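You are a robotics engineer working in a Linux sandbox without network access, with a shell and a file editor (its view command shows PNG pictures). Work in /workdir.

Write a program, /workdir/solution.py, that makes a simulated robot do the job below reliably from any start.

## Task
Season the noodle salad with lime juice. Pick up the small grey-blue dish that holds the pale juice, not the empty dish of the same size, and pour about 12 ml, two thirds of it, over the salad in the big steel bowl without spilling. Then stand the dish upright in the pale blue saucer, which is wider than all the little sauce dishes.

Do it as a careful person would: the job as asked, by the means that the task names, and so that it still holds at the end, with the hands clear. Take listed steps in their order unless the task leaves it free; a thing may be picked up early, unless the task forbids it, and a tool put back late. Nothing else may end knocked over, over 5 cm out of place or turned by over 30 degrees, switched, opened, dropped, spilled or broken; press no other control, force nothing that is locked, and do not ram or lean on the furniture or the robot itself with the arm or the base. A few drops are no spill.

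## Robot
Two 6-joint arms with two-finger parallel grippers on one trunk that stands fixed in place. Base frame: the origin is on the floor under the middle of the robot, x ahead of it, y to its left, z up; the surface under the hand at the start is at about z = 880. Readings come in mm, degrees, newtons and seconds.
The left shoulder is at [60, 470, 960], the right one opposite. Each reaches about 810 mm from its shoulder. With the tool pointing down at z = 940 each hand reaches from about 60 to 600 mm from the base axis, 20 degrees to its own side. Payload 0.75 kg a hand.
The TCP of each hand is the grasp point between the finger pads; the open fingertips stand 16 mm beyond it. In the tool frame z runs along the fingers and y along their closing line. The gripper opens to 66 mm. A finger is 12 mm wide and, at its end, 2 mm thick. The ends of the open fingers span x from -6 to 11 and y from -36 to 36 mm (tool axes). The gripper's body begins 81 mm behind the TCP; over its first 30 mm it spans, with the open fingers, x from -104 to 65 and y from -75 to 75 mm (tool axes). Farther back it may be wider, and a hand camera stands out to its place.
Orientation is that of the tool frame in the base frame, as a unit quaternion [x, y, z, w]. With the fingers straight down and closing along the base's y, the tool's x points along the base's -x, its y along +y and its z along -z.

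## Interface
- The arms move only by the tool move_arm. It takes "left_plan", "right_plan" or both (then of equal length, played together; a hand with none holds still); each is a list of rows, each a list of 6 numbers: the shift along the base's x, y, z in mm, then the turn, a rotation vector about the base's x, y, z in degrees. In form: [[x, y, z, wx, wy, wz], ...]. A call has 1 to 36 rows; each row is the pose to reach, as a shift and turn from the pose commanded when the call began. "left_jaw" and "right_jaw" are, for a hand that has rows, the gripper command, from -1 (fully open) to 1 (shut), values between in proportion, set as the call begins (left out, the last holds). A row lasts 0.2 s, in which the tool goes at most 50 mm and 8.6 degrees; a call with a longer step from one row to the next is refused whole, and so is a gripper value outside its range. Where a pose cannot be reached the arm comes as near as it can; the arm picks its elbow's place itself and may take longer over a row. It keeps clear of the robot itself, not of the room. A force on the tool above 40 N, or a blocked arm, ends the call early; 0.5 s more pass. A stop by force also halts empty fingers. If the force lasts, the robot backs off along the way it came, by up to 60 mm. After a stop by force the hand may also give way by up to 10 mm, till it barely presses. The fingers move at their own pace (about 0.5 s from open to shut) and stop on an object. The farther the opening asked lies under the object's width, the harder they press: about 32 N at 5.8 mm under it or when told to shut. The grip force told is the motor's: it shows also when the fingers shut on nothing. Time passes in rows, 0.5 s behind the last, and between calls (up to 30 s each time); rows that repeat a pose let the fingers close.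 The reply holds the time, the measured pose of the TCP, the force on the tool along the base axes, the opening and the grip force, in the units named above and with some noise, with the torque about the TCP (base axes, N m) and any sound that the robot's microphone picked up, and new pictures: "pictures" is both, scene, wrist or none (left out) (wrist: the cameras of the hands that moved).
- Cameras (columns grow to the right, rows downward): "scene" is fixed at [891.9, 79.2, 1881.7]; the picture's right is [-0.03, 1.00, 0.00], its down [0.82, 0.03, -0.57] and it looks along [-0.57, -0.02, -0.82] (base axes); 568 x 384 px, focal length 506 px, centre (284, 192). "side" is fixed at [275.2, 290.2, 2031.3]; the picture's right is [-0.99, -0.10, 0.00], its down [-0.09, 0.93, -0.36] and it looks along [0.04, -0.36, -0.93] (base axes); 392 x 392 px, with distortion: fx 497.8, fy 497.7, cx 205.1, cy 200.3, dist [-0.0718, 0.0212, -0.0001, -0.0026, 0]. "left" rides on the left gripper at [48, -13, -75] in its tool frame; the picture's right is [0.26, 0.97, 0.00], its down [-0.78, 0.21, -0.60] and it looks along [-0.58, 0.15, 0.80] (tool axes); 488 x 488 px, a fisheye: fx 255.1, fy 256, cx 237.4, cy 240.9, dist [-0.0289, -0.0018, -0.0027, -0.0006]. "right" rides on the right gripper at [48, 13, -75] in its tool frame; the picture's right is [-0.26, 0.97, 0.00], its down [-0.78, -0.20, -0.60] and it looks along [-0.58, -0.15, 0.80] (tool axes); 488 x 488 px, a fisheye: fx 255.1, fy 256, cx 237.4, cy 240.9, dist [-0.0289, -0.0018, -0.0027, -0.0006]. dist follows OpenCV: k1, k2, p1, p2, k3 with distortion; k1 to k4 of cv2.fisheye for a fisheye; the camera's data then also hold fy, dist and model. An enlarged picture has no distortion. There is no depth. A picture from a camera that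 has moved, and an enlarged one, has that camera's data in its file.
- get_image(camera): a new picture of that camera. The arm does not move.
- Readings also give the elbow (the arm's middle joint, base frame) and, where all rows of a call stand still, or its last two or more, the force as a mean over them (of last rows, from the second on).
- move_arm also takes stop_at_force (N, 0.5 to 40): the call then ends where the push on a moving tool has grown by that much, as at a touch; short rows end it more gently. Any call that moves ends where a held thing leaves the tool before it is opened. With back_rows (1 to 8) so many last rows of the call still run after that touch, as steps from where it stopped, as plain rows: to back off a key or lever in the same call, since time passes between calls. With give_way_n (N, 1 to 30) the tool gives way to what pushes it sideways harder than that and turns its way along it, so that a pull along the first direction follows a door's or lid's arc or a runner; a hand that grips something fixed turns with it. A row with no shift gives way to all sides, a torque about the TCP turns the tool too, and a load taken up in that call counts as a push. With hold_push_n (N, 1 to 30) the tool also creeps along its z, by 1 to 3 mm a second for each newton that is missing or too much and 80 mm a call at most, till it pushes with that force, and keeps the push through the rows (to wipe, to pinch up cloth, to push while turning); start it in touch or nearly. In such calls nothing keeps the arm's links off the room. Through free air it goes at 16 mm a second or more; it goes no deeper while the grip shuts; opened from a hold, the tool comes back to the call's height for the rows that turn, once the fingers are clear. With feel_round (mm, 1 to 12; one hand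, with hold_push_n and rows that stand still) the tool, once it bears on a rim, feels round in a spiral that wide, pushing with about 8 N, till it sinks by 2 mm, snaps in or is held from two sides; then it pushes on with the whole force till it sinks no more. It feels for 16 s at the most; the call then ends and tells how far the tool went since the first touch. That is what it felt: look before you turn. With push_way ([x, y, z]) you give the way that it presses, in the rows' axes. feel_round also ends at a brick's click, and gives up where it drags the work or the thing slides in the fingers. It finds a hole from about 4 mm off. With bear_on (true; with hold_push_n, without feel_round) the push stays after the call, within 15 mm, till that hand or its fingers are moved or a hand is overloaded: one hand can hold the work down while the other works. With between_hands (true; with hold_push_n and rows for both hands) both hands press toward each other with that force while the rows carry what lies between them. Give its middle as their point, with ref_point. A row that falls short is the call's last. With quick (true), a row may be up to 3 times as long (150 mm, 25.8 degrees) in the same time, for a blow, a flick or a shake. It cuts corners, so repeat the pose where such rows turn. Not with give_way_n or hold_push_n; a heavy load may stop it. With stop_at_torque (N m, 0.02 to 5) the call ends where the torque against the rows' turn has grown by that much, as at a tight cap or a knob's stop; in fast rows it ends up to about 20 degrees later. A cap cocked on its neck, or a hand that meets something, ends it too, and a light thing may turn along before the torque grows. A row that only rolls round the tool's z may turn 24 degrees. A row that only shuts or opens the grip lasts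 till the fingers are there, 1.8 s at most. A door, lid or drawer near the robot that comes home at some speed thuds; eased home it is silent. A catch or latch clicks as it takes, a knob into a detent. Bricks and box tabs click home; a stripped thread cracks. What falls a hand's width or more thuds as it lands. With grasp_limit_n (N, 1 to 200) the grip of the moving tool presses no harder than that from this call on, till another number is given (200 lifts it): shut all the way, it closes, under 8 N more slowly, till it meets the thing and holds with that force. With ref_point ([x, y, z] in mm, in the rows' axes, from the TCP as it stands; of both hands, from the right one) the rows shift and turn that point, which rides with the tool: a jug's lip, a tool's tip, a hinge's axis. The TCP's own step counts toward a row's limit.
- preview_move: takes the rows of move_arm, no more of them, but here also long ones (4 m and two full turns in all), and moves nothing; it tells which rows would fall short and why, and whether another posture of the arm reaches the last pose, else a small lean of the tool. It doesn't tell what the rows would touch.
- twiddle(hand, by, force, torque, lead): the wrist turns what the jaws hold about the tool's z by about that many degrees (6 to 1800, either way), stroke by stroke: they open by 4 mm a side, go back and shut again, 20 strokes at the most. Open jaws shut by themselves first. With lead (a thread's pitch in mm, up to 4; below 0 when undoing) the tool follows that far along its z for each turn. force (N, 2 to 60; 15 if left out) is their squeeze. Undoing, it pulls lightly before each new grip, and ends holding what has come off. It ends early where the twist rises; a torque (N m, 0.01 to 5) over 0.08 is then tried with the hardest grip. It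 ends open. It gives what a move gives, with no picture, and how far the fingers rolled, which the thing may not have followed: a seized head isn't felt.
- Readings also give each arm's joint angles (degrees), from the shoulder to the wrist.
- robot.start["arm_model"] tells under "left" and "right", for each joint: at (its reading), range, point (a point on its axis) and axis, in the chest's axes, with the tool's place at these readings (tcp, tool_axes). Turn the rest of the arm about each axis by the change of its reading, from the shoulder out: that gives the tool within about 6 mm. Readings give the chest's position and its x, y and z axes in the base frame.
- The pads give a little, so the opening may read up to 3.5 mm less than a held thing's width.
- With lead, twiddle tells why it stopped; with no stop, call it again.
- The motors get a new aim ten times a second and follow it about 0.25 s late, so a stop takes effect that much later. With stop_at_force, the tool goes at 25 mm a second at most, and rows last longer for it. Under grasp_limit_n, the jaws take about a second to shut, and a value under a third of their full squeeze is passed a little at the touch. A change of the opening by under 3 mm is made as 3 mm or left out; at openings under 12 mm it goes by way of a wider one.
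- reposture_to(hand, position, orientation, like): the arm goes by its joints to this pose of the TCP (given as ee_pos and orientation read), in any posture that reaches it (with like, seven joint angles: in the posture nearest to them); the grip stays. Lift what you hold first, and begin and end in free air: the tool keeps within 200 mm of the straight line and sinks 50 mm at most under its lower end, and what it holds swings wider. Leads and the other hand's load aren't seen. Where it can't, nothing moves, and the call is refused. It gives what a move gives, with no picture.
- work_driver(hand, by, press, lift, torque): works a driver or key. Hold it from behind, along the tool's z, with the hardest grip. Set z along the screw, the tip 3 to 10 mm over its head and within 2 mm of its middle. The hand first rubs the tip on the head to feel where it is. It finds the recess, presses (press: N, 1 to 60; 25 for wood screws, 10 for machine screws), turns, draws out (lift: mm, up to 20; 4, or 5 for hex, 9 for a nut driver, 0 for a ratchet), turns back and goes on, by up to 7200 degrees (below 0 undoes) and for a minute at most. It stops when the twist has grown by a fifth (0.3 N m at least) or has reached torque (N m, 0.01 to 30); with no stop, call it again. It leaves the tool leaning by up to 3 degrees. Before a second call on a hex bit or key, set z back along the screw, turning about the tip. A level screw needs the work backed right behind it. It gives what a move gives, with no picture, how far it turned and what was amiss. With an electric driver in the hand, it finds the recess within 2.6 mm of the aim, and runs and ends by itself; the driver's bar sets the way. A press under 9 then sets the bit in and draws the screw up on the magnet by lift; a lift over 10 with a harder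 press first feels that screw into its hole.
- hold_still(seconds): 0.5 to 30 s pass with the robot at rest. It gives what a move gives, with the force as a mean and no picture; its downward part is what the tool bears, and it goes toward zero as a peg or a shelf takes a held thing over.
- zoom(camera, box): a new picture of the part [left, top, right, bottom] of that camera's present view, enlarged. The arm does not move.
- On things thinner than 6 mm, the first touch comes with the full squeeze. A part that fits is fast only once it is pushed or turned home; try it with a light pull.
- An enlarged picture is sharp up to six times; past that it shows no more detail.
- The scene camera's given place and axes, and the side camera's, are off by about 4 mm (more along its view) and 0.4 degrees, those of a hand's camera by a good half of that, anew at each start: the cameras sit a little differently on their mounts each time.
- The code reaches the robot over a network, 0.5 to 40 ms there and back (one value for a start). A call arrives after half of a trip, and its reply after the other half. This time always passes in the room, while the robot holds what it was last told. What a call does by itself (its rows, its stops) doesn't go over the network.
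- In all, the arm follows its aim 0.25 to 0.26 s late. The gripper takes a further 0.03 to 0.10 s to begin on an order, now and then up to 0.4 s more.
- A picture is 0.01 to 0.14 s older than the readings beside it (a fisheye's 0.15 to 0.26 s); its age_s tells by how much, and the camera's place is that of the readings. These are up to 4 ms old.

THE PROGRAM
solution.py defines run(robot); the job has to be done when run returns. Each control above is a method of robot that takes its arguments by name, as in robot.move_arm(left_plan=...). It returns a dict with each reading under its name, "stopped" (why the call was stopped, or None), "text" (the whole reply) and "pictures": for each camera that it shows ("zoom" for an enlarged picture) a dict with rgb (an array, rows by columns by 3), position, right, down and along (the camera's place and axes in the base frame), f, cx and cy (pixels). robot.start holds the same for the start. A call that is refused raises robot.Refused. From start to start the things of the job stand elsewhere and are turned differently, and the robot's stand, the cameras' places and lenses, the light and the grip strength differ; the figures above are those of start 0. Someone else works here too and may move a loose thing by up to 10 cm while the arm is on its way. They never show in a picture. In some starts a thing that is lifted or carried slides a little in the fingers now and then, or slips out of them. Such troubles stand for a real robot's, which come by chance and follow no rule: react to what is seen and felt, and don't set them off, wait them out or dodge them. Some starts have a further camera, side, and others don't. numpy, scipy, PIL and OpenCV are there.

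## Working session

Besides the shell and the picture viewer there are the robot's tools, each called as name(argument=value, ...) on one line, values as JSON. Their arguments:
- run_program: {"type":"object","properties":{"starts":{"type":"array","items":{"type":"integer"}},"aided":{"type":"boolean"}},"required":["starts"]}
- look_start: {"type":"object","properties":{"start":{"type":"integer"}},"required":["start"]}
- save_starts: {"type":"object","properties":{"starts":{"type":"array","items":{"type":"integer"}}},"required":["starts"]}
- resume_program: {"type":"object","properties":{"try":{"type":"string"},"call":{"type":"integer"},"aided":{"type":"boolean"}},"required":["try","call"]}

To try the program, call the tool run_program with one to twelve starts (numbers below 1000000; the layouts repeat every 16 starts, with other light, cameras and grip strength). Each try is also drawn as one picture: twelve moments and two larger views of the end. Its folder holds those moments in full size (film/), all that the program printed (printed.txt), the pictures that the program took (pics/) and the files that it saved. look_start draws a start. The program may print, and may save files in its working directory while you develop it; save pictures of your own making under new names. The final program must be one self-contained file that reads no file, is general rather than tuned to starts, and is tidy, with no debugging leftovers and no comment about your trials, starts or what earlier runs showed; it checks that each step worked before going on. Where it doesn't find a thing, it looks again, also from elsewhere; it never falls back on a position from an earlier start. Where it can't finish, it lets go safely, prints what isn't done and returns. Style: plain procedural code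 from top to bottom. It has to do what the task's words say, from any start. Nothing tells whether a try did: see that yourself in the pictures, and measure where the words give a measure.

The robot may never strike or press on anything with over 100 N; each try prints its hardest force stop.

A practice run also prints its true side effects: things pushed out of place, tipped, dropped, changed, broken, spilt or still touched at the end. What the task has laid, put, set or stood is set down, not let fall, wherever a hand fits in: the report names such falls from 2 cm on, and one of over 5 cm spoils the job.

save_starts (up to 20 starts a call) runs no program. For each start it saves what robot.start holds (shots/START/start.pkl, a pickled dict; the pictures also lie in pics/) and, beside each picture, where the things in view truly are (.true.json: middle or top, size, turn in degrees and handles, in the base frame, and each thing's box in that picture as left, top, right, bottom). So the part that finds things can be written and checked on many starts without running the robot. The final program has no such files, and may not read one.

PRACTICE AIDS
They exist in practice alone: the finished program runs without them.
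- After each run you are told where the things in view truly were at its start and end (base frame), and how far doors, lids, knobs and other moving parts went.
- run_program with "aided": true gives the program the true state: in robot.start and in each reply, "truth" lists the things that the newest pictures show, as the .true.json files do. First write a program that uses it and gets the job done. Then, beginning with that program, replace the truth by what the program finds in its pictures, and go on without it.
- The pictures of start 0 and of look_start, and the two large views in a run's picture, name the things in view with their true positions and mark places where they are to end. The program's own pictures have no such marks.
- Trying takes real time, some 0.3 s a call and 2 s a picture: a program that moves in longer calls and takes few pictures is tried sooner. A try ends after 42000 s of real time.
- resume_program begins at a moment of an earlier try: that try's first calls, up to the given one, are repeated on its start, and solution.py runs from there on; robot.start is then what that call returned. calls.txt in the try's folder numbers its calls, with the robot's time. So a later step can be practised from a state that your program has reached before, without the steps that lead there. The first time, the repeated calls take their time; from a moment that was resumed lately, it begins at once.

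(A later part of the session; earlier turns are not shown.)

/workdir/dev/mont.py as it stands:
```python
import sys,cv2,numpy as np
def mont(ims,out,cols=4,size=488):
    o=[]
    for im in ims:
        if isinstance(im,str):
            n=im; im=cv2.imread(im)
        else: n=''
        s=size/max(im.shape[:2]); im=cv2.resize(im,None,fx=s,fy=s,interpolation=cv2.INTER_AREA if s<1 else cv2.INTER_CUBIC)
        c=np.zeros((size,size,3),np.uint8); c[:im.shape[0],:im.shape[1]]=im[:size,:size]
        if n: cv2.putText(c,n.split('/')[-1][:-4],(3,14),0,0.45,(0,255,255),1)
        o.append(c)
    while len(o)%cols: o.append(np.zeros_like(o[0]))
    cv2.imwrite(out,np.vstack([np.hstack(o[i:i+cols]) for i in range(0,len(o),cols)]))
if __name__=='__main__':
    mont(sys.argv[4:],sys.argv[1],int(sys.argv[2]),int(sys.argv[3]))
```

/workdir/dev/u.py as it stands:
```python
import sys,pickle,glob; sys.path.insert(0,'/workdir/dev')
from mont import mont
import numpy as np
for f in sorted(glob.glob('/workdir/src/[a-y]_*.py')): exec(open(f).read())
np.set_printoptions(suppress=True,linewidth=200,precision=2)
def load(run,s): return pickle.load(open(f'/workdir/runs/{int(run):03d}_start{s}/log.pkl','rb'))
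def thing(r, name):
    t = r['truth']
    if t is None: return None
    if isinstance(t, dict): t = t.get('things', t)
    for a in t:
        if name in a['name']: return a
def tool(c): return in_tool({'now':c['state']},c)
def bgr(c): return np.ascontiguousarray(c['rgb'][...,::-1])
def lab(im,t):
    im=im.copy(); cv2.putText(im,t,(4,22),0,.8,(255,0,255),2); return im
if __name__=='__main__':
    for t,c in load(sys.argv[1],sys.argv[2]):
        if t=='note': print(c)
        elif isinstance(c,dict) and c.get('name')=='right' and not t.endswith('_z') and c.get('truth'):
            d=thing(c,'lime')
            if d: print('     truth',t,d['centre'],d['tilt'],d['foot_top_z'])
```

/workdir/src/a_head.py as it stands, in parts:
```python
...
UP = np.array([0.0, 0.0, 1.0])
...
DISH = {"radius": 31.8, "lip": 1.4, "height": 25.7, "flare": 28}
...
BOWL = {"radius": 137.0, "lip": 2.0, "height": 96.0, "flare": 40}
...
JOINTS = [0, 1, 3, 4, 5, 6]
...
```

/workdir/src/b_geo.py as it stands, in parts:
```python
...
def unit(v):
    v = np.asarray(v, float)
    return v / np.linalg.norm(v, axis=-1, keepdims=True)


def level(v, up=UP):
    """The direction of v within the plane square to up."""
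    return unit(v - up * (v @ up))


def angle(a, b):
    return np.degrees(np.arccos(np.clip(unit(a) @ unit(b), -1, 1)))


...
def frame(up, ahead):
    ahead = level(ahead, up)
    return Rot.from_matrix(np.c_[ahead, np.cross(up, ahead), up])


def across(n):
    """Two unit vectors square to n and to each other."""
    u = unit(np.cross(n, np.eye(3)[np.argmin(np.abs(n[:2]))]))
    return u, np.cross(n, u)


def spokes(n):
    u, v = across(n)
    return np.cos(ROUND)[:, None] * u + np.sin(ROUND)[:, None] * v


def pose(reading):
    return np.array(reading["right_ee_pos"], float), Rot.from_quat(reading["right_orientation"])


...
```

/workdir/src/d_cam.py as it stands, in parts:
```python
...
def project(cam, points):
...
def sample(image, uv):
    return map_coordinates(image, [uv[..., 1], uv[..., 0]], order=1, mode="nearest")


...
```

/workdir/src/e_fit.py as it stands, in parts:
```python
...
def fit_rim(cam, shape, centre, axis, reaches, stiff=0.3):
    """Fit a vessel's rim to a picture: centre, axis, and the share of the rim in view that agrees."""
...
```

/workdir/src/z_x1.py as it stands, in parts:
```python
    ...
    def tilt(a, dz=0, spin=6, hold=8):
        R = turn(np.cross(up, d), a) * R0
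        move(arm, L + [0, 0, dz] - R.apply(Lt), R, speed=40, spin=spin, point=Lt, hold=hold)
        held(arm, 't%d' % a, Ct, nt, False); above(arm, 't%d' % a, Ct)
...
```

View /workdir/dev/m.png

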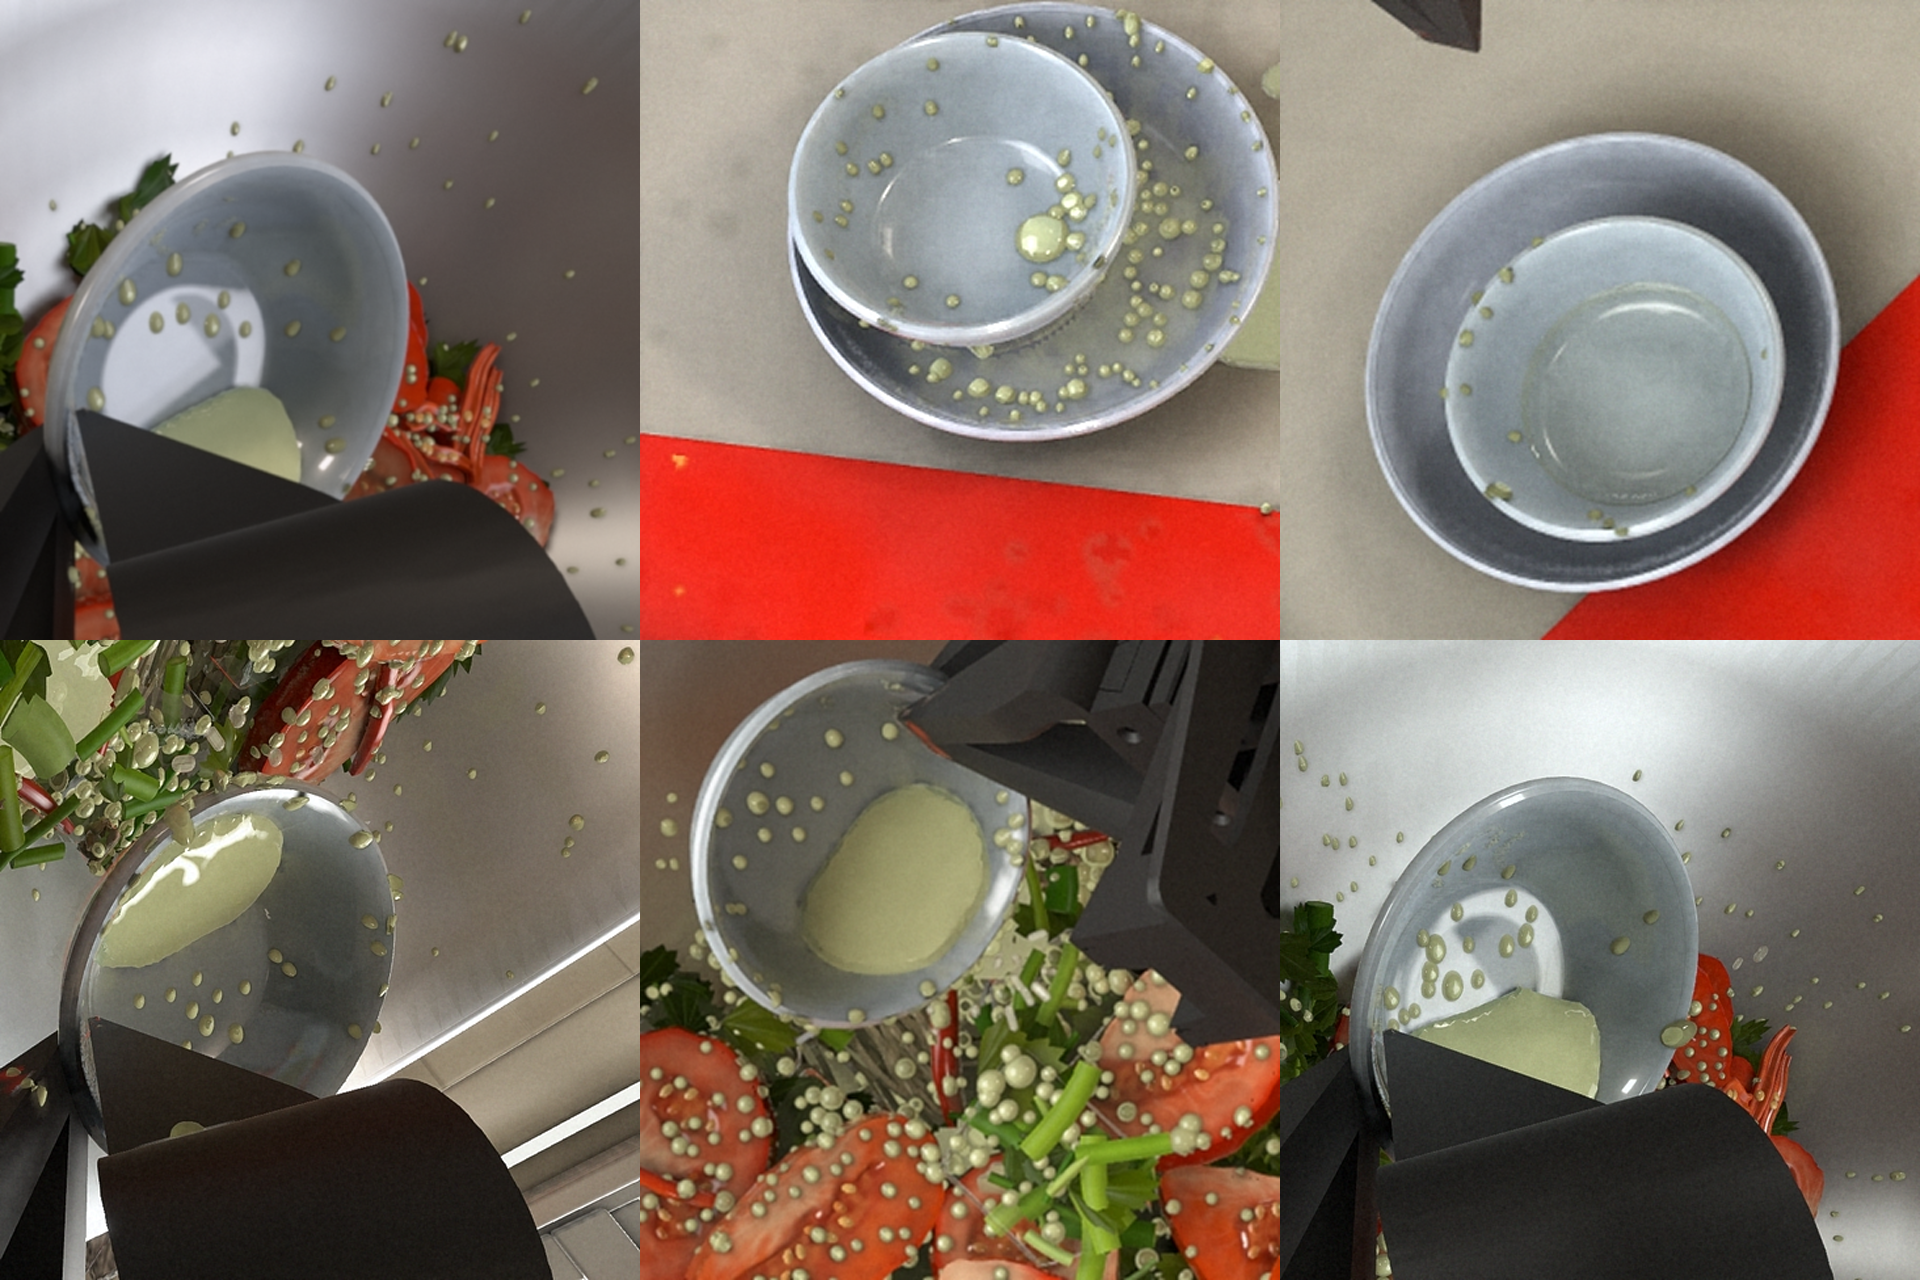

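```bash
cd /workdir/dev; cat > w5.py <<'E'
from u import *
L=dict(load(8,2)); M=dict(load(8,5)); 
mont([lab(bgr(L[t]),t) for t in ('cal','lift2','over','t0','t12','t18','t28','t34')],'m.png',4,488)
for s in (0,2,5):
  print(s)
  for t,c in load(8,s):
    if t in('shut','lift2','over','t0','t12','t18','t25','t34','after','saucer','saucer2','down14'):
        d=thing(c,'lime'); p,R=pose(c['state']); n=R.apply([0,.44,-.898])
        print('  ',t,(p+R.apply([2.5,27,15.3])-12.2*n-d['centre']).round(1),np.array(c['state']['right_joint angles'])[JOINTS],d['tilt'],round(angle(n,UP),1))
E
python3 w5.py
```

```text
0
   shut [ -3.7   0.5 -10.1] [ 29.6   0.6 124.7  24.8  43.8  17.6] 1 4.7
   lift2 [ 0.5 -3.4 -9.6] [ 31.6  -5.4 104.6  16.2  72.3  32.1] 5 8.6
   over [ 3.3  0.9 -6.6] [62.6 15.6 79.7  1.  63.7 92.1] 7 5.5
   t0 [ 1.2  1.2 -6.3] [62.6 16.8 86.5  1.1 55.  92.4] 7 4.9
   t12 [-1.7  0.3 -9.4] [57.3 16.9 88.6 17.  53.8 82.5] 18 14.3
   t18 [ -3.7  -0.4 -11.1] [54.6 18.  88.8 25.4 55.3 77.5] 24 20.8
   t25 [ -4.9   0.  -13.3] [51.7 18.6 89.  33.9 56.8 72.8] 31 27.3
   t34 [ -7.5   0.3 -14.5] [48.1 20.  88.9 43.9 60.9 67.9] 40 36.4
   t0 [ 1.4 -2.4 -0.7] [62.5 16.6 85.8  1.6 56.5 91.7] 8 5.4
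   after [ 3.1 -2.8 -0. ] [62.8 15.5 78.2  1.  65.7 92.3] 8 5.9
   saucer [-5.  -2.2  4.7] [11.7  4.9 91.5  7.5 60.2 75. ] 5 2.2
   saucer2 [-4.8 -0.   4.5] [14.1 15.2 92.   6.2 51.1 77.3] 5 3.9
   down14 [-9.   4.4 -0.8] [ 17.9  16.1 103.7  17.7  31.6  69.5] 15 6.9
2
   shut [ 8.  -0.1 11.4] [ 29.8  14.6 104.3  33.9  50.6  15.1] 1 4.3
   lift2 [ 3.2  1.  13.4] [27.8  7.6 89.1 28.5 70.7 25.7] 1 5.0
   over [-1.6 -3.2  6.2] [60.6 25.3 63.9  2.2 60.6 93.5] 3 5.7
   t0 [-0.  -3.6  6.3] [60.1 25.6 72.2  3.3 51.3 92.9] 3 6.6
   t12 [ 2.3 -2.6  9.9] [55.5 26.4 73.7 20.1 50.4 83.4] 11 17.1
   t18 [ 4.  -2.5 11.8] [53.3 27.  74.8 29.1 51.5 78. ] 17 23.2
   t25 [ 5.2 -2.1 13.7] [50.7 27.6 74.9 37.9 53.2 73.8] 24 30.0
   t34 [ 8.  -2.4 15.3] [47.8 29.2 74.4 48.5 57.1 68.9] 33 38.9
   t0 [-0.  -3.3  6.9] [60.  26.2 70.8  3.5 53.4 92.6] 2 5.8
   after [-1.1 -2.9  6.3] [60.1 25.8 64.9  3.2 60.  93.1] 2 5.5
   saucer [ 0.7 -4.6  7.3] [14.1 16.9 78.5 12.3 58.3 76.1] 1 6.1
   saucer2 [ 2.2 -7.1  7.6] [15.6 25.  78.4 15.7 47.1 74.9] 3 9.4
   down14 [ 3.1 -8.7  6. ] [21.8 26.4 84.6 11.5 37.2 82.3] 4 9.1
5
   shut [-1.7 -0.9 -6. ] [ 16.8  -6.4 133.   29.2  45.    1.5] 0 4.6
   lift2 [ 1.  -0.7 -2.6] [ 18.9 -17.8 117.9  21.   68.   16.9] 2 5.1
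   over [-5.7 11.3  6.8] [56.  11.9 88.9 -7.7 49.5 90.1] 4 8.4
   t0 [-6.7 11.7  6.9] [55.9 13.6 94.6 -8.1 41.3 92.2] 3 8.0
   t12 [-10.1  15.5   8.7] [ 60.6  14.4  96.6 -27.6  41.8 104.6] 16 19.2
   t18 [-12.   17.7   8.6] [ 63.1  15.4  97.  -36.7  43.3 110.9] 22 24.9
   t25 [-13.   19.4   7.1] [ 66.   16.3  97.  -46.2  47.  116.2] 30 32.2
   t34 [-15.2  20.6   6.8] [ 69.2  18.   96.5 -56.   52.  121.6] 39 40.7
   t0 [-6.6 11.7  7.2] [55.8 13.3 94.2 -8.4 41.5 91.6] 4 8.7
   after [-4.6 11.   6.9] [55.8 11.  87.6 -7.3 50.7 90. ] 4 8.6
   saucer [-1.4  4.7  7.4] [ 15.4   0.4 101.3  -2.7  44.1  84.2] 5 9.7
   saucer2 [-2.4  7.2  8.3] [ 17.9  10.4 101.4  -4.1  32.9  89.1] 6 10.1
   down14 [-2.9  9.1  7.4] [ 23.5  14.8 103.5  -4.7  30.4  94.2] 2 5.7
```

View /workdir/dev/m.png

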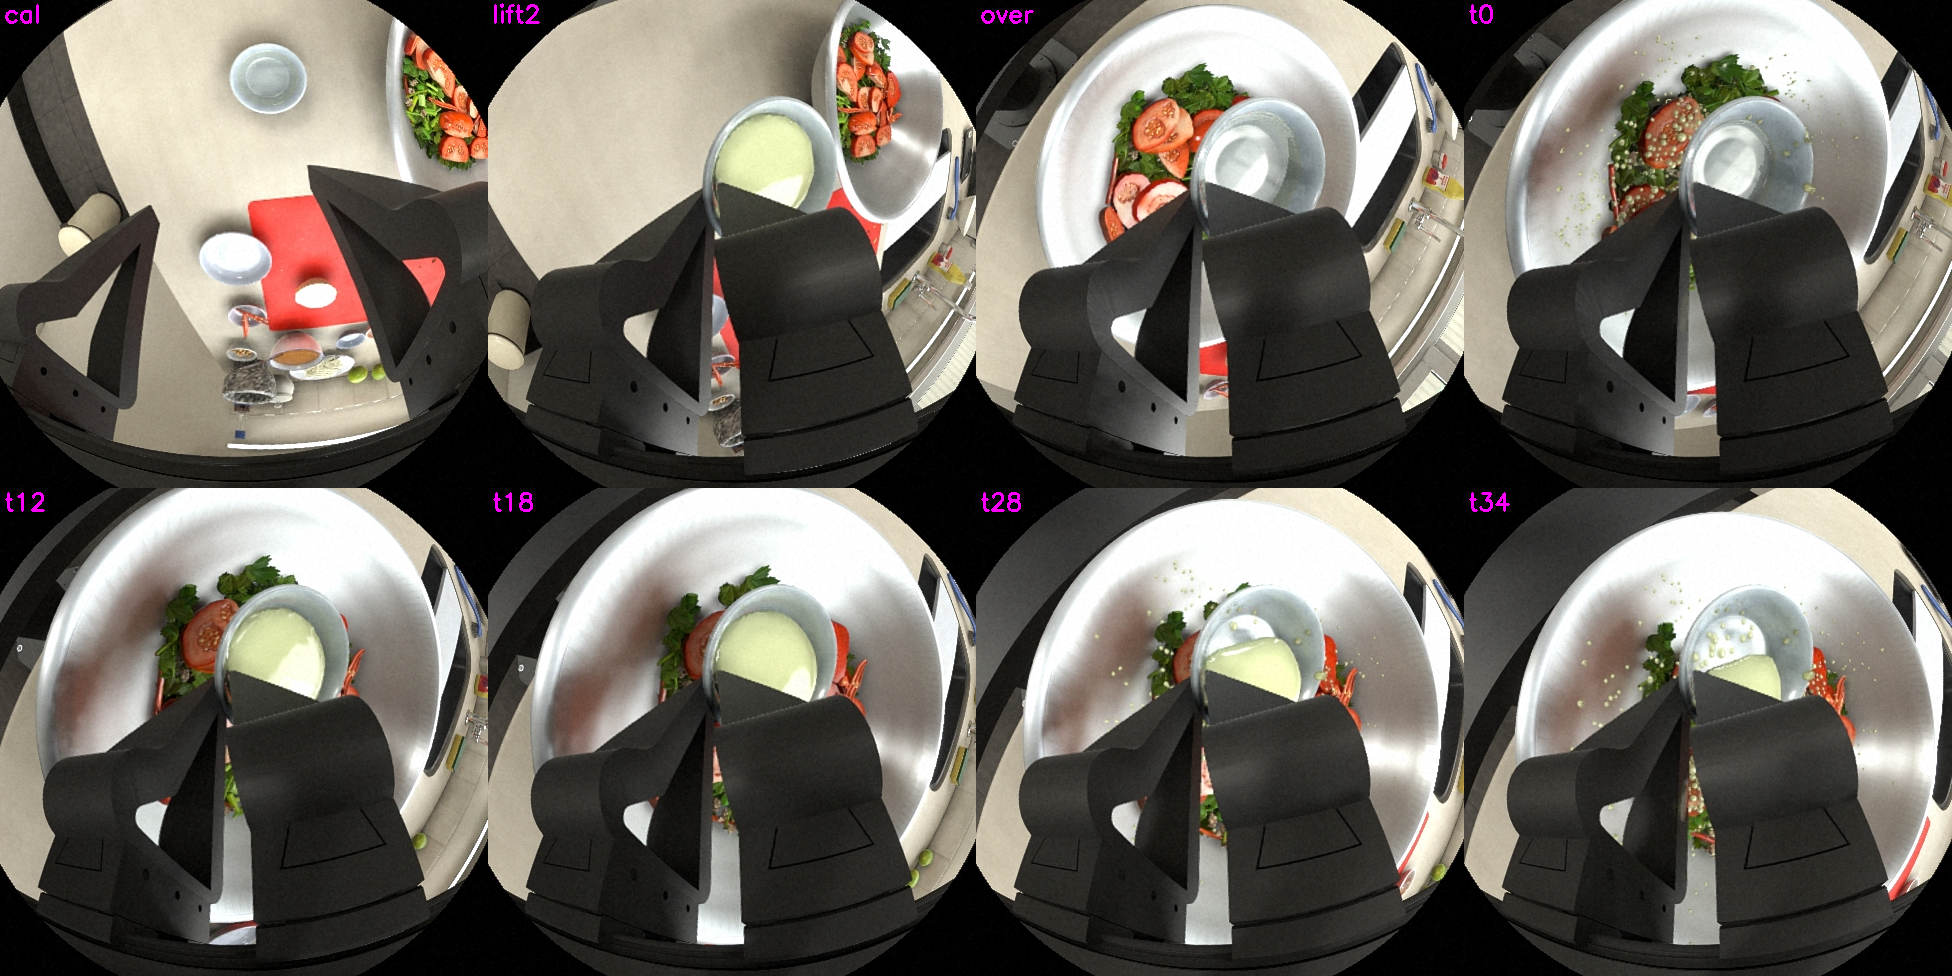

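```bash
cd /workdir/dev
cat > w6.py <<'E'
from u import *
o=[]
for s in (0,2,5):
  print(s); L=load(8,s); B=np.array(thing(L[0][1],'steel')['centre'])+[0,0,47]; C,n=B,UP
  for t,c in L:
    if t in('over','t0','t12','t18','t25','t34','after'):
        d=thing(c,'lime'); p,R=pose(c['state']); nd=R.apply([0,.44,-.898]); D=p+R.apply([2.5,27,15.3])-12.2*nd
        C,n,q=fit_rim(c,BOWL,C,n,(14,10,6,3,2,1.2) if t=='over' else (6,3,2,1.2))
        F=frame(n,np.array([1.,0,0])); rel=F.inv().apply(D-C)
        print('  ',t,(rel-(d['centre']-B)).round(1),d['tilt'],round(angle(nd,n),1),round(q,2),C,np.degrees(n[:2]))
        im=bgr(c).copy()
        for u in project(c,C+139*spokes(n))[::2]: cv2.circle(im,tuple(u.round().astype(int).tolist()),1,(0,255,0),-1)
        if t in('over','t12','t25','t34'): o.append(lab(im,f'{s} {t}'))
mont(o,'m.png',4,488)
E
python3 w6.py
```

```text
0
   over [-0.2  0.2  0.4] 7 7.4 0.76 [365.3   18.92 971.98] [-3.31  3.28]
   t0 [-0.7 -2.5 -0.6] 7 6.9 0.47 [361.32  24.48 972.35] [-2.9   3.57]
   t12 [-2.7  0.4 -0.6] 18 16.8 0.46 [360.67  20.7  968.12] [-1.45  3.3 ]
   t18 [-1.7 -2.3 -0.4] 24 23.8 0.46 [357.56  23.06 965.91] [-1.62  4.22]
   t25 [ 1.  -4.4 -0.7] 31 31.3 0.51 [353.76  25.21 964.11] [-2.16  4.9 ]
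   t34 [ 1.  -6.3 -1.3] 40 40.6 0.62 [351.43  26.69 962.42] [-1.74  5.77]
   t0 [-1.2 -5.6  4.2] 8 6.4 0.36 [362.25  23.96 972.34] [-2.11  3.99]
   after [-1.1 -2.5  6.9] 8 7.3 0.75 [366.16  17.75 971.74] [-2.83  2.94]
2
   over [0.2 2.3 1.8] 3 2.9 0.75 [405.05  68.4  976.52] [ 3.89 -4.47]
   t0 [-0.7  3.   1.9] 3 2.7 0.6 [410.57  63.76 976.68] [ 3.65 -4.66]
   t12 [-1.5  4.4  0.8] 11 10.8 0.46 [414.51  62.42 980.33] [ 4.27 -4.64]
   t18 [-0.1  3.8  2.4] 17 17.5 0.52 [414.98  62.78 981.24] [ 3.61 -4.56]
   t25 [-3.   5.7  0.4] 24 23.5 0.41 [419.08  61.58 983.67] [ 4.87 -4.2 ]
   t34 [0.4 3.4 1.8] 33 33.5 0.46 [417.95  64.01 985.17] [ 3.87 -3.8 ]
   t0 [-0.2 -2.2 -3.4] 2 5.0 0.49 [410.27  68.92 985.3 ] [ 1.06 -0.54]
   after [ 0.1 -0.9 -3.2] 2 3.5 0.64 [407.36  68.94 983.14] [ 2.68 -1.6 ]
5
   over [-0.2 -2.4 -0.4] 4 5.0 0.38 [355.65  33.88 982.4 ] [-3.66 -0.76]
   t0 [ -4.6 -10.2  -7.4] 3 9.8 0.27 [358.69  40.66 993.73] [ 1.5  -2.43]
   t12 [  2.3 -22.6  -8.1] 16 20.7 0.6 [348.46  57.5  995.01] [ 1.19 -0.95]
   t18 [ 11.6 -26.4  -6.7] 22 25.2 0.6 [336.38  63.63 992.5 ] [ 0.01 -0.71]
   t25 [ 20.  -34.6  -8. ] 30 32.8 0.53 [327.19  73.58 992.64] [ 0.26 -0.69]
   t34 [ 31.  -43.4  -5.7] 39 40.7 0.53 [313.63  83.65 989.52] [-0.41 -0.77]
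   t0 [ 29.  -46.4  12. ] 4 9.0 0.07 [324.35  77.46 978.82] [-0.9  -4.68]
   after [ 33.8 -36.   18.2] 4 10.6 0.17 [324.24  74.43 977.28] [-2.81 -8.93]
```

View /workdir/dev/m.png

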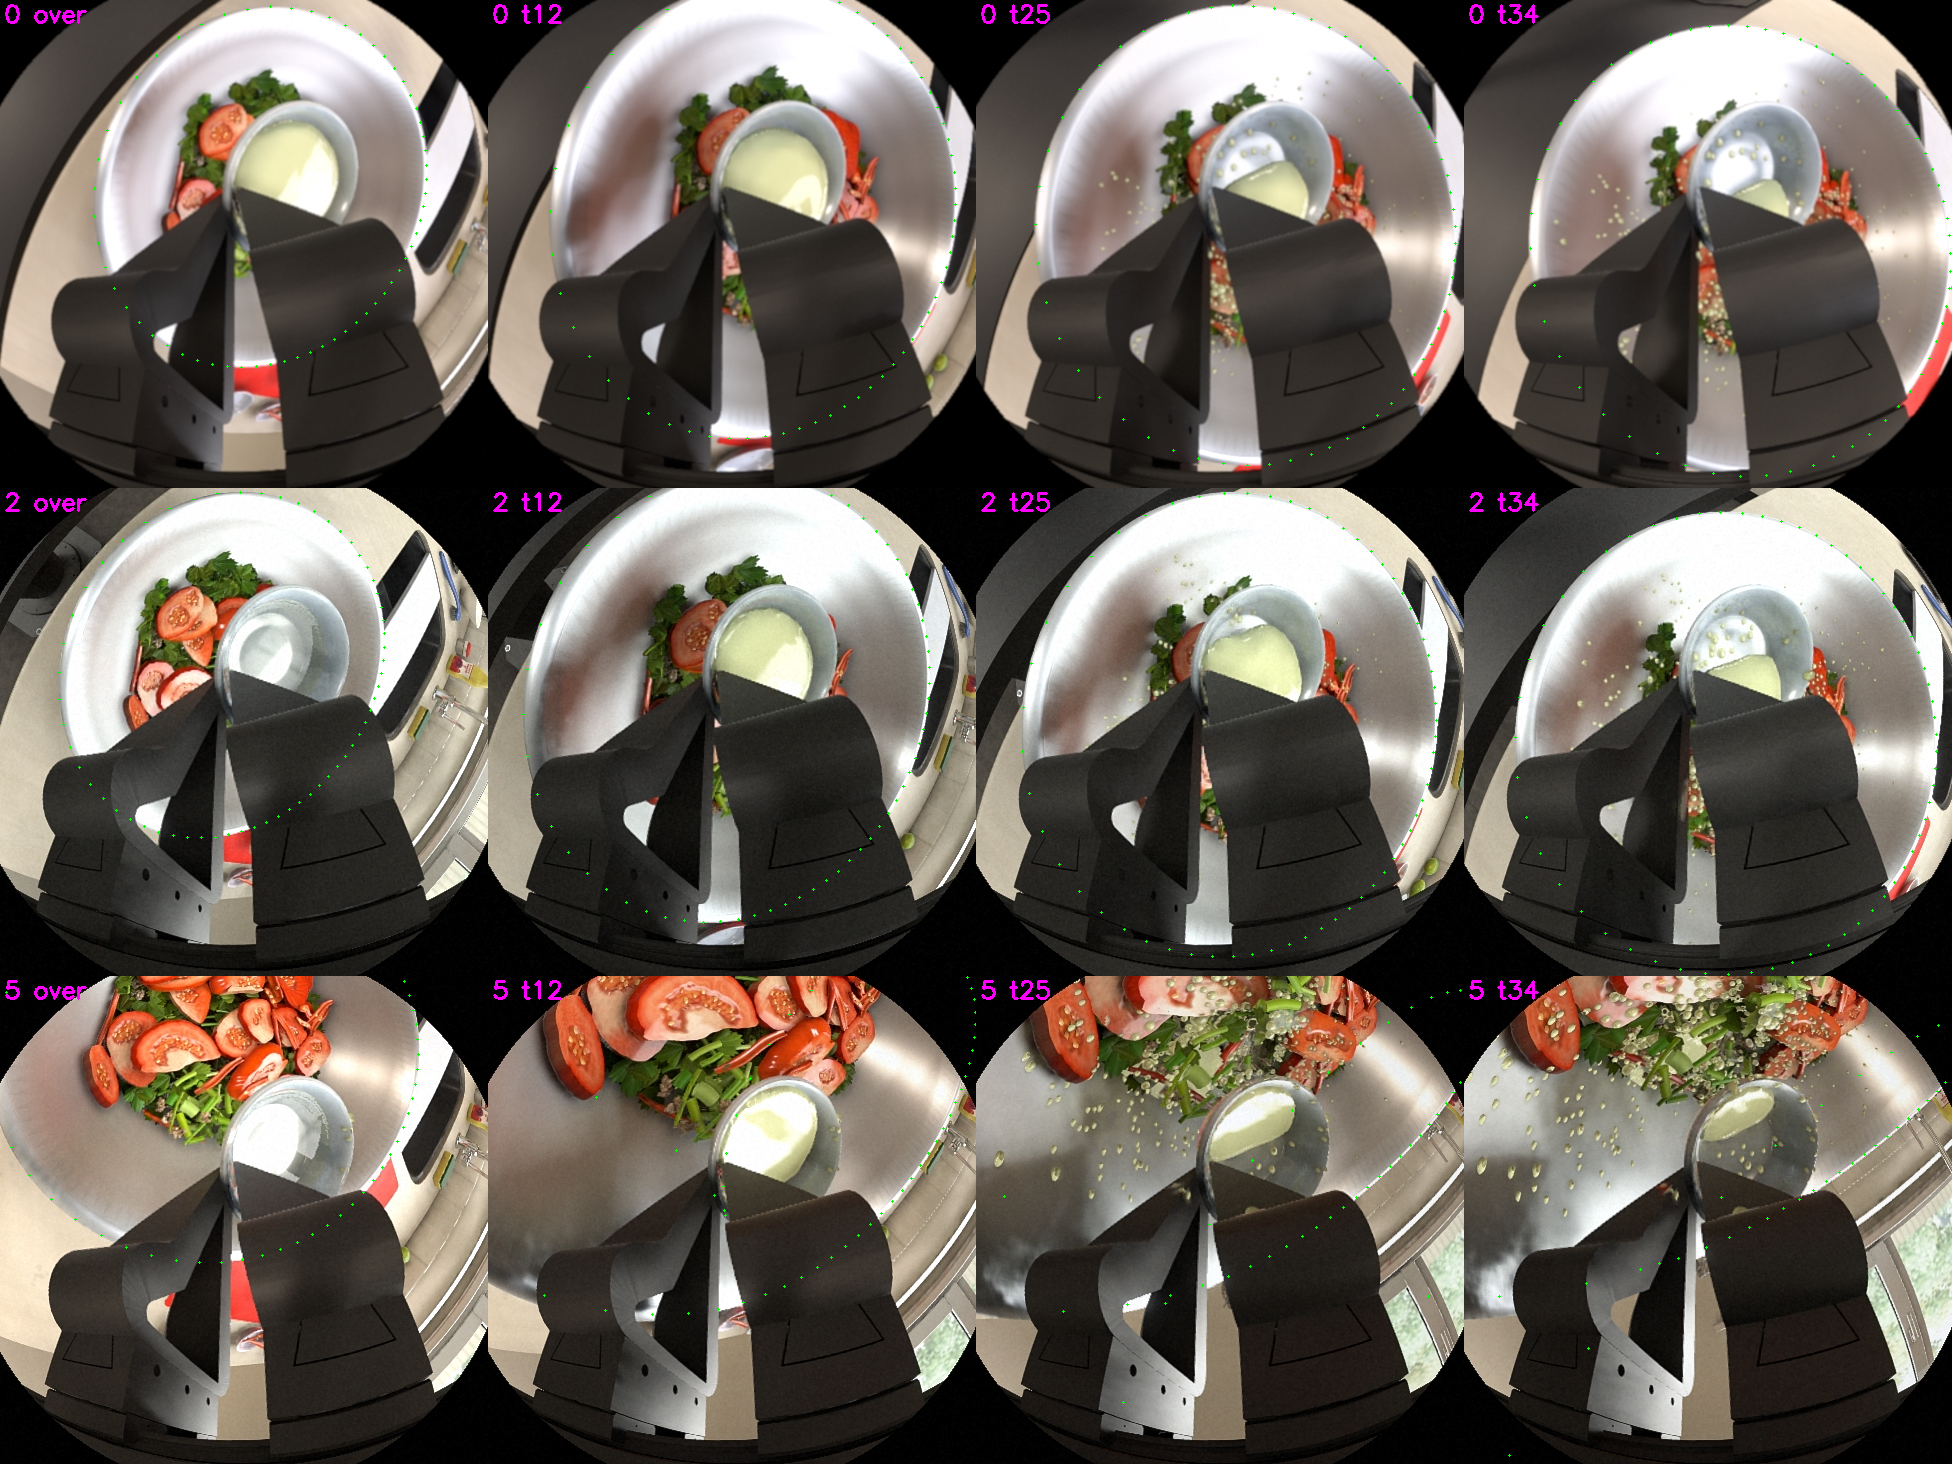

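```bash
cd /workdir/src
cat > e_fit.py <<'E'
# ---------------------------------------------------------------- rims

def tints(cam):
    """Log colour ratios of a picture and a mask of what is too dark or off its edge to use."""
    if "tints" not in cam:
        rgb = cv2.GaussianBlur(cam["rgb"].astype(np.float32), (0, 0), 1.0)
        red, green, blue = np.log(rgb + 6).transpose(2, 0, 1)
        bright = rgb.max(2)
        dark = (bright < 0.36 * np.percentile(bright, 85)).astype(np.uint8)
        dark[:2] = dark[-2:] = dark[:, :2] = dark[:, -2:] = 1
        cam["tints"] = {"blue": blue - red, "green": green - blue, "light": green,
                        "dark": cv2.dilate(dark, np.ones((5, 5))).astype(np.float32)}
    return cam["tints"]


def seek_edges(cam, points, tint, reach, margin=0.0):
    """Along a closed curve, the nearest place where a tint falls outward: pixels, normals, px per mm, strength."""
    uv = project(cam, points)
    along = np.roll(uv, -1, 0) - np.roll(uv, 1, 0)
    normal = unit(np.c_[along[:, 1], -along[:, 0]])
    normal *= np.sign(np.sum((uv - uv.mean(0)) * normal))
    side = unit(np.cross(points - cam["position"], np.roll(points, -1, 0) - np.roll(points, 1, 0)))
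    scale = np.abs(np.sum((project(cam, points + side) - uv) * normal, 1))
    step = max(reach / 24, 0.25 / np.median(scale))
    offsets = np.arange(-32, 33) * step
    grid = uv[:, None] + ((offsets + margin) * scale[:, None])[..., None] * normal[:, None]
    profile = gaussian_filter1d(sample(tints(cam)[tint], grid), 1.0, axis=0, mode="wrap")
    fall = -gaussian_filter1d(profile, 3, axis=1, order=1) * 7.5
    fall[sample(tints(cam)["dark"], grid) > 0.1] = 0
    best = np.clip((np.minimum(fall, 0.2 + 0.02 * fall) * np.exp(-0.5 * (offsets / reach) ** 2)).argmax(1), 1, 63)
    rows = np.arange(len(points))
    before, peak, after = fall[rows, best - 1], fall[rows, best], fall[rows, best + 1]
    fine = np.clip(0.5 * (before - after) / np.minimum(before - 2 * peak + after, -1e-9), -1, 1)
    found = uv + ((offsets[best] + fine * step) * scale)[:, None] * normal
    return found, normal, scale, np.where((before > 0) & (after > 0), peak, 0)


def misses(cam, points, edges):
    found, normal, scale, _ = edges
    return np.sum((project(cam, points) - found) * normal, 1) / scale


def fit_rim(cam, shape, centre, axis, reaches, stiff=0.3, prior=None):
    """Fit a vessel's rim to a picture: centre, axis, and the share of the rim in view that agrees."""
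    (u, v), ring = across(axis), spokes(axis)

    def rim(x):
        n = unit(axis + np.radians(x[3]) * u + np.radians(x[4]) * v)
        return x[:3] + shape["radius"] * unit(ring - np.outer(ring @ n, n)), n

    def costs(x):
        points, n = rim(x)
        known = prior(x[:3], n) if prior else np.r_[stiff * x[3:], 0.02 * (x[:3] - centre)]
        return np.r_[np.sqrt(trust) * misses(cam, points, edges) / spread, known]

    x = np.r_[centre, 0.0, 0.0]
    for reach in reaches:
        points, n = rim(x)
        edges = seek_edges(cam, points, "blue", reach, shape["lip"])
        sight = cam["position"] - points
        clear = np.sum(sight * ring, 1) < np.tan(np.radians(shape["flare"])) * (sight @ n)
        seen = sample(tints(cam)["dark"], project(cam, points)) < 0.1
        weight = np.clip(edges[3] / 0.06, 0, 1) * np.where(clear, 1, 0.15) * seen
        spread = max(reach / 6, 0.15)
        for slack in (3, 1, 1):
            trust = weight / (1 + (misses(cam, rim(x)[0], edges) / (slack * spread)) ** 2)
            x = least_squares(costs, x, max_nfev=4).x
    points, n = rim(x)
    agree = (np.abs(misses(cam, points, edges)) < 2.5 * spread) & (edges[3] > 0.02)
    return x[:3], n, np.sum(agree & clear & seen) / max(np.sum(clear & seen), 45)


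E
cd ../dev; cat > w7.py <<'E'
from u import *
def pinched(C,n):
    wall=C+31.8*level(np.array([0,-1.,0]),n)
    return np.r_[(wall[1]+1.6)/.4,(n[1]-.44)/.012,(wall[0]-2.5)/2.5,n[0]/.1,(wall[2]-1.5)/8]
o=[]
for s in (0,2,5):
  print(s); L=load(8,s); C,n=np.array([2.5,27,15.3]),unit([0,.44,-.898])
  for t,c in L:
    if t in [k+'_z' for k in ('shut','lift1','lift2','over','t0','t12','t18','t25','t34','after','pre','down14')]:
        c=tool(c); C,n,q=fit_rim(c,DISH,C,n,(5,3,1.5,.8),prior=pinched)
        C2,n2,q2=fit_rim(c,DISH,C,n,(1.5,.8))
        print('  ',t,C,n.round(3),round(q,2),'wall',C+31.8*level(np.array([0,-1.,0]),n),'free',C2,n2,round(q2,2),c['state']['right_grip_width'])
        im=bgr(c).copy()
        for u in project(c,C+33.2*spokes(n))[::2]: cv2.circle(im,tuple(u.round().astype(int).tolist()),1,(0,255,0),-1)
        if t in('lift2_z','t25_z','after_z','pre_z'): o.append(lab(im,f'{s} {t}'))
mont(o,'m.png',4,420)
E
python3 w7.py
```

```text
0
   shut_z [ 2.42 26.99 13.47] [-0.02  0.42 -0.91] 0.92 wall [ 2.1  -1.81 -0.  ] free [ 2.4  26.98 13.53] [-0.02  0.42 -0.91] 0.92 2.9
   lift1_z [ 2.78 27.17 15.72] [ 0.    0.43 -0.9 ] 0.87 wall [ 2.79 -1.56  2.1 ] free [ 2.77 27.16 15.77] [ 0.    0.43 -0.9 ] 0.87 2.6
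   lift2_z [ 2.51 27.   15.16] [ 0.01  0.44 -0.9 ] 0.87 wall [ 2.59 -1.59  1.24] free [ 2.5  26.98 15.21] [ 0.    0.44 -0.9 ] 0.88 2.6
   over_z [ 2.34 26.69 14.87] [ 0.    0.44 -0.9 ] 0.82 wall [ 2.36 -1.93  1.01] free [ 2.3  26.65 14.91] [ 0.    0.43 -0.9 ] 0.81 2.6
   t0_z [ 2.87 27.26 15.18] [-0.01  0.44 -0.9 ] 0.71 wall [ 2.75 -1.3   1.2 ] free [ 2.88 27.28 15.14] [-0.01  0.44 -0.9 ] 0.71 2.6
   t12_z [ 2.84 27.12 14.68] [ 0.    0.44 -0.9 ] 0.73 wall [ 2.85 -1.46  0.74] free [ 2.84 27.13 14.7 ] [ 0.    0.44 -0.9 ] 0.72 2.6
   t18_z [ 2.65 27.   14.97] [-0.    0.43 -0.9 ] 0.69 wall [ 2.6  -1.67  1.21] free [ 2.6  27.   15.12] [-0.    0.43 -0.9 ] 0.68 2.6
   t25_z [ 2.36 26.77 14.82] [-0.    0.42 -0.91] 0.72 wall [ 2.3  -2.01  1.29] free [ 2.26 26.7  14.99] [-0.01  0.42 -0.91] 0.74 2.6
   t34_z [ 2.24 26.99 14.79] [-0.    0.43 -0.9 ] 0.75 wall [ 2.17 -1.68  1.03] free [ 2.19 27.1  15.59] [ 0.    0.42 -0.91] 0.74 2.6
   t0_z [ 2.91 27.24 21.13] [-0.01  0.45 -0.9 ] 0.85 wall [ 2.8  -1.21  6.92] free [ 2.93 27.26 21.08] [-0.01  0.45 -0.89] 0.84 2.3
   after_z [ 2.73 27.18 21.6 ] [-0.    0.44 -0.9 ] 0.73 wall [ 2.68 -1.41  7.69] free [ 2.73 27.19 21.62] [-0.    0.44 -0.9 ] 0.72 2.3
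   pre_z [ 0.77 26.92 22.9 ] [-0.13  0.47 -0.88] 0.5 wall [-1.48 -1.22  8.25] free [ 1.23 27.21 19.73] [-0.11  0.53 -0.84] 0.56 2.1
   down14_z [ 2.21 27.43 14.34] [-0.11  0.44 -0.89] 0.67 wall [ 0.56 -1.15  0.51] free [ 1.37 29.75 22.5 ] [-0.04  0.39 -0.92] 0.79 2.1
2
   shut_z [ 2.8  27.   16.59] [ 0.01  0.44 -0.9 ] 0.87 wall [ 2.94 -1.53  2.54] free [ 2.81 27.   16.57] [ 0.01  0.44 -0.9 ] 0.87 3.2
   lift1_z [ 2.41 27.44 16.78] [ 0.01  0.44 -0.9 ] 0.89 wall [ 2.55 -1.16  2.86] free [ 2.42 27.43 16.72] [ 0.01  0.44 -0.9 ] 0.9 3.2
   lift2_z [ 2.43 27.01 16.13] [ 0.01  0.45 -0.89] 0.79 wall [ 2.59 -1.35  1.75] free [ 2.52 26.92 15.41] [ 0.01  0.46 -0.89] 0.77 3.2
   over_z [ 2.52 27.2  16.47] [ 0.01  0.44 -0.9 ] 0.81 wall [ 2.62 -1.4   2.56] free [ 2.5  27.28 16.77] [ 0.01  0.44 -0.9 ] 0.81 3.2
   t0_z [ 2.52 27.16 16.78] [ 0.01  0.44 -0.9 ] 0.84 wall [ 2.76 -1.33  2.66] free [ 2.54 27.15 16.6 ] [ 0.01  0.45 -0.89] 0.84 3.2
   t12_z [ 2.45 27.6  16.27] [ 0.01  0.44 -0.9 ] 0.58 wall [ 2.69 -0.97  2.32] free [ 2.51 27.63 16.15] [ 0.02  0.44 -0.9 ] 0.58 3.2
   t18_z [ 2.23 27.01 17.2 ] [ 0.01  0.43 -0.9 ] 0.69 wall [ 2.3  -1.72  3.56] free [ 2.16 27.06 17.69] [ 0.01  0.42 -0.91] 0.68 3.2
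   t25_z [ 2.24 27.46 17.14] [ 0.01  0.43 -0.9 ] 0.85 wall [ 2.38 -1.26  3.49] free [ 2.2  27.52 17.68] [ 0.01  0.42 -0.91] 0.82 3.2
   t34_z [ 2.26 27.06 14.53] [-0.01  0.45 -0.89] 0.61 wall [ 2.08 -1.34  0.21] free [ 2.32 27.01 14.  ] [-0.01  0.46 -0.89] 0.61 3.2
   t0_z [ 2.57 27.46 16.12] [ 0.01  0.45 -0.89] 0.79 wall [ 2.78 -0.96  1.84] free [ 2.54 27.63 16.56] [ 0.02  0.45 -0.89] 0.78 3.2
   after_z [ 2.46 27.14 16.38] [ 0.01  0.44 -0.9 ] 0.85 wall [ 2.61 -1.38  2.31] free [ 2.48 27.14 16.29] [ 0.01  0.44 -0.9 ] 0.85 3.2
   pre_z [ 2.4  27.38 15.63] [-0.02  0.46 -0.89] 0.76 wall [ 2.   -0.83  0.97] free [ 2.44 27.5  15.42] [-0.02  0.47 -0.88] 0.81 3.2
   down14_z [ 2.35 27.87 16.93] [-0.01  0.45 -0.89] 0.86 wall [ 2.18 -0.45  2.48] free [ 2.58 27.85 15.34] [-0.01  0.48 -0.88] 0.82 3.2
5
   shut_z [ 2.86 26.57 13.34] [ 0.    0.42 -0.91] 0.89 wall [ 2.86 -2.3   0.02] free [ 2.87 26.49 13.23] [-0.    0.42 -0.91] 0.89 3.1
   lift1_z [ 2.47 26.85 13.52] [-0.01  0.43 -0.9 ] 0.95 wall [ 2.38 -1.9  -0.09] free [ 2.43 26.87 13.77] [-0.01  0.42 -0.91] 0.95 2.7
   lift2_z [ 0.72 27.8  16.51] [-0.05  0.47 -0.88] 0.82 wall [-0.06 -0.33  1.68] free [ 1.18 27.65 14.68] [-0.05  0.49 -0.87] 0.86 2.7
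   over_z [ 2.42 27.02 16.38] [-0.01  0.44 -0.9 ] 0.79 wall [ 2.29 -1.58  2.47] free [ 2.4  27.02 16.52] [-0.01  0.44 -0.9 ] 0.78 2.7
   t0_z [ 2.51 26.84 15.74] [-0.01  0.44 -0.9 ] 0.86 wall [ 2.31 -1.67  1.65] free [ 2.52 26.82 15.63] [-0.01  0.44 -0.9 ] 0.86 2.7
   t12_z [ 2.5  26.86 15.68] [-0.01  0.45 -0.9 ] 0.79 wall [ 2.4  -1.6   1.49] free [ 2.56 26.77 15.17] [-0.01  0.45 -0.89] 0.81 2.7
   t18_z [ 2.24 26.88 15.95] [-0.01  0.45 -0.89] 0.78 wall [ 2.11 -1.48  1.57] free [ 2.4  26.77 15.01] [-0.01  0.46 -0.89] 0.8 2.7
   t25_z [ 2.49 27.13 15.78] [-0.01  0.45 -0.89] 0.75 wall [ 2.26 -1.27  1.47] free [ 2.73 27.02 14.53] [-0.01  0.47 -0.88] 0.77 2.7
   t34_z [ 0.25 28.35 20.42] [-0.04  0.43 -0.9 ] 0.72 wall [-0.4  -0.33  6.7 ] free [ 0.4  28.39 19.08] [-0.02  0.45 -0.89] 0.68 2.7
   t0_z [ 2.57 27.04 15.42] [-0.01  0.44 -0.9 ] 0.85 wall [ 2.34 -1.49  1.39] free [ 2.58 27.05 15.42] [-0.01  0.44 -0.9 ] 0.85 2.7
   after_z [ 2.53 27.11 15.73] [-0.    0.44 -0.9 ] 0.79 wall [ 2.51 -1.44  1.73] free [ 2.55 27.06 15.6 ] [-0.01  0.44 -0.9 ] 0.81 2.7
   pre_z [ 2.2  28.52 17.11] [-0.01  0.45 -0.89] 0.92 wall [2.04 0.12 2.81] free [ 2.28 28.65 17.12] [-0.01  0.45 -0.89] 0.93 2.7
   down14_z [ 1.22 28.14 18.73] [-0.    0.43 -0.9 ] 0.83 wall [ 1.21 -0.58  5.08] free [ 1.22 28.21 18.84] [ 0.    0.43 -0.9 ] 0.84 2.7
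```

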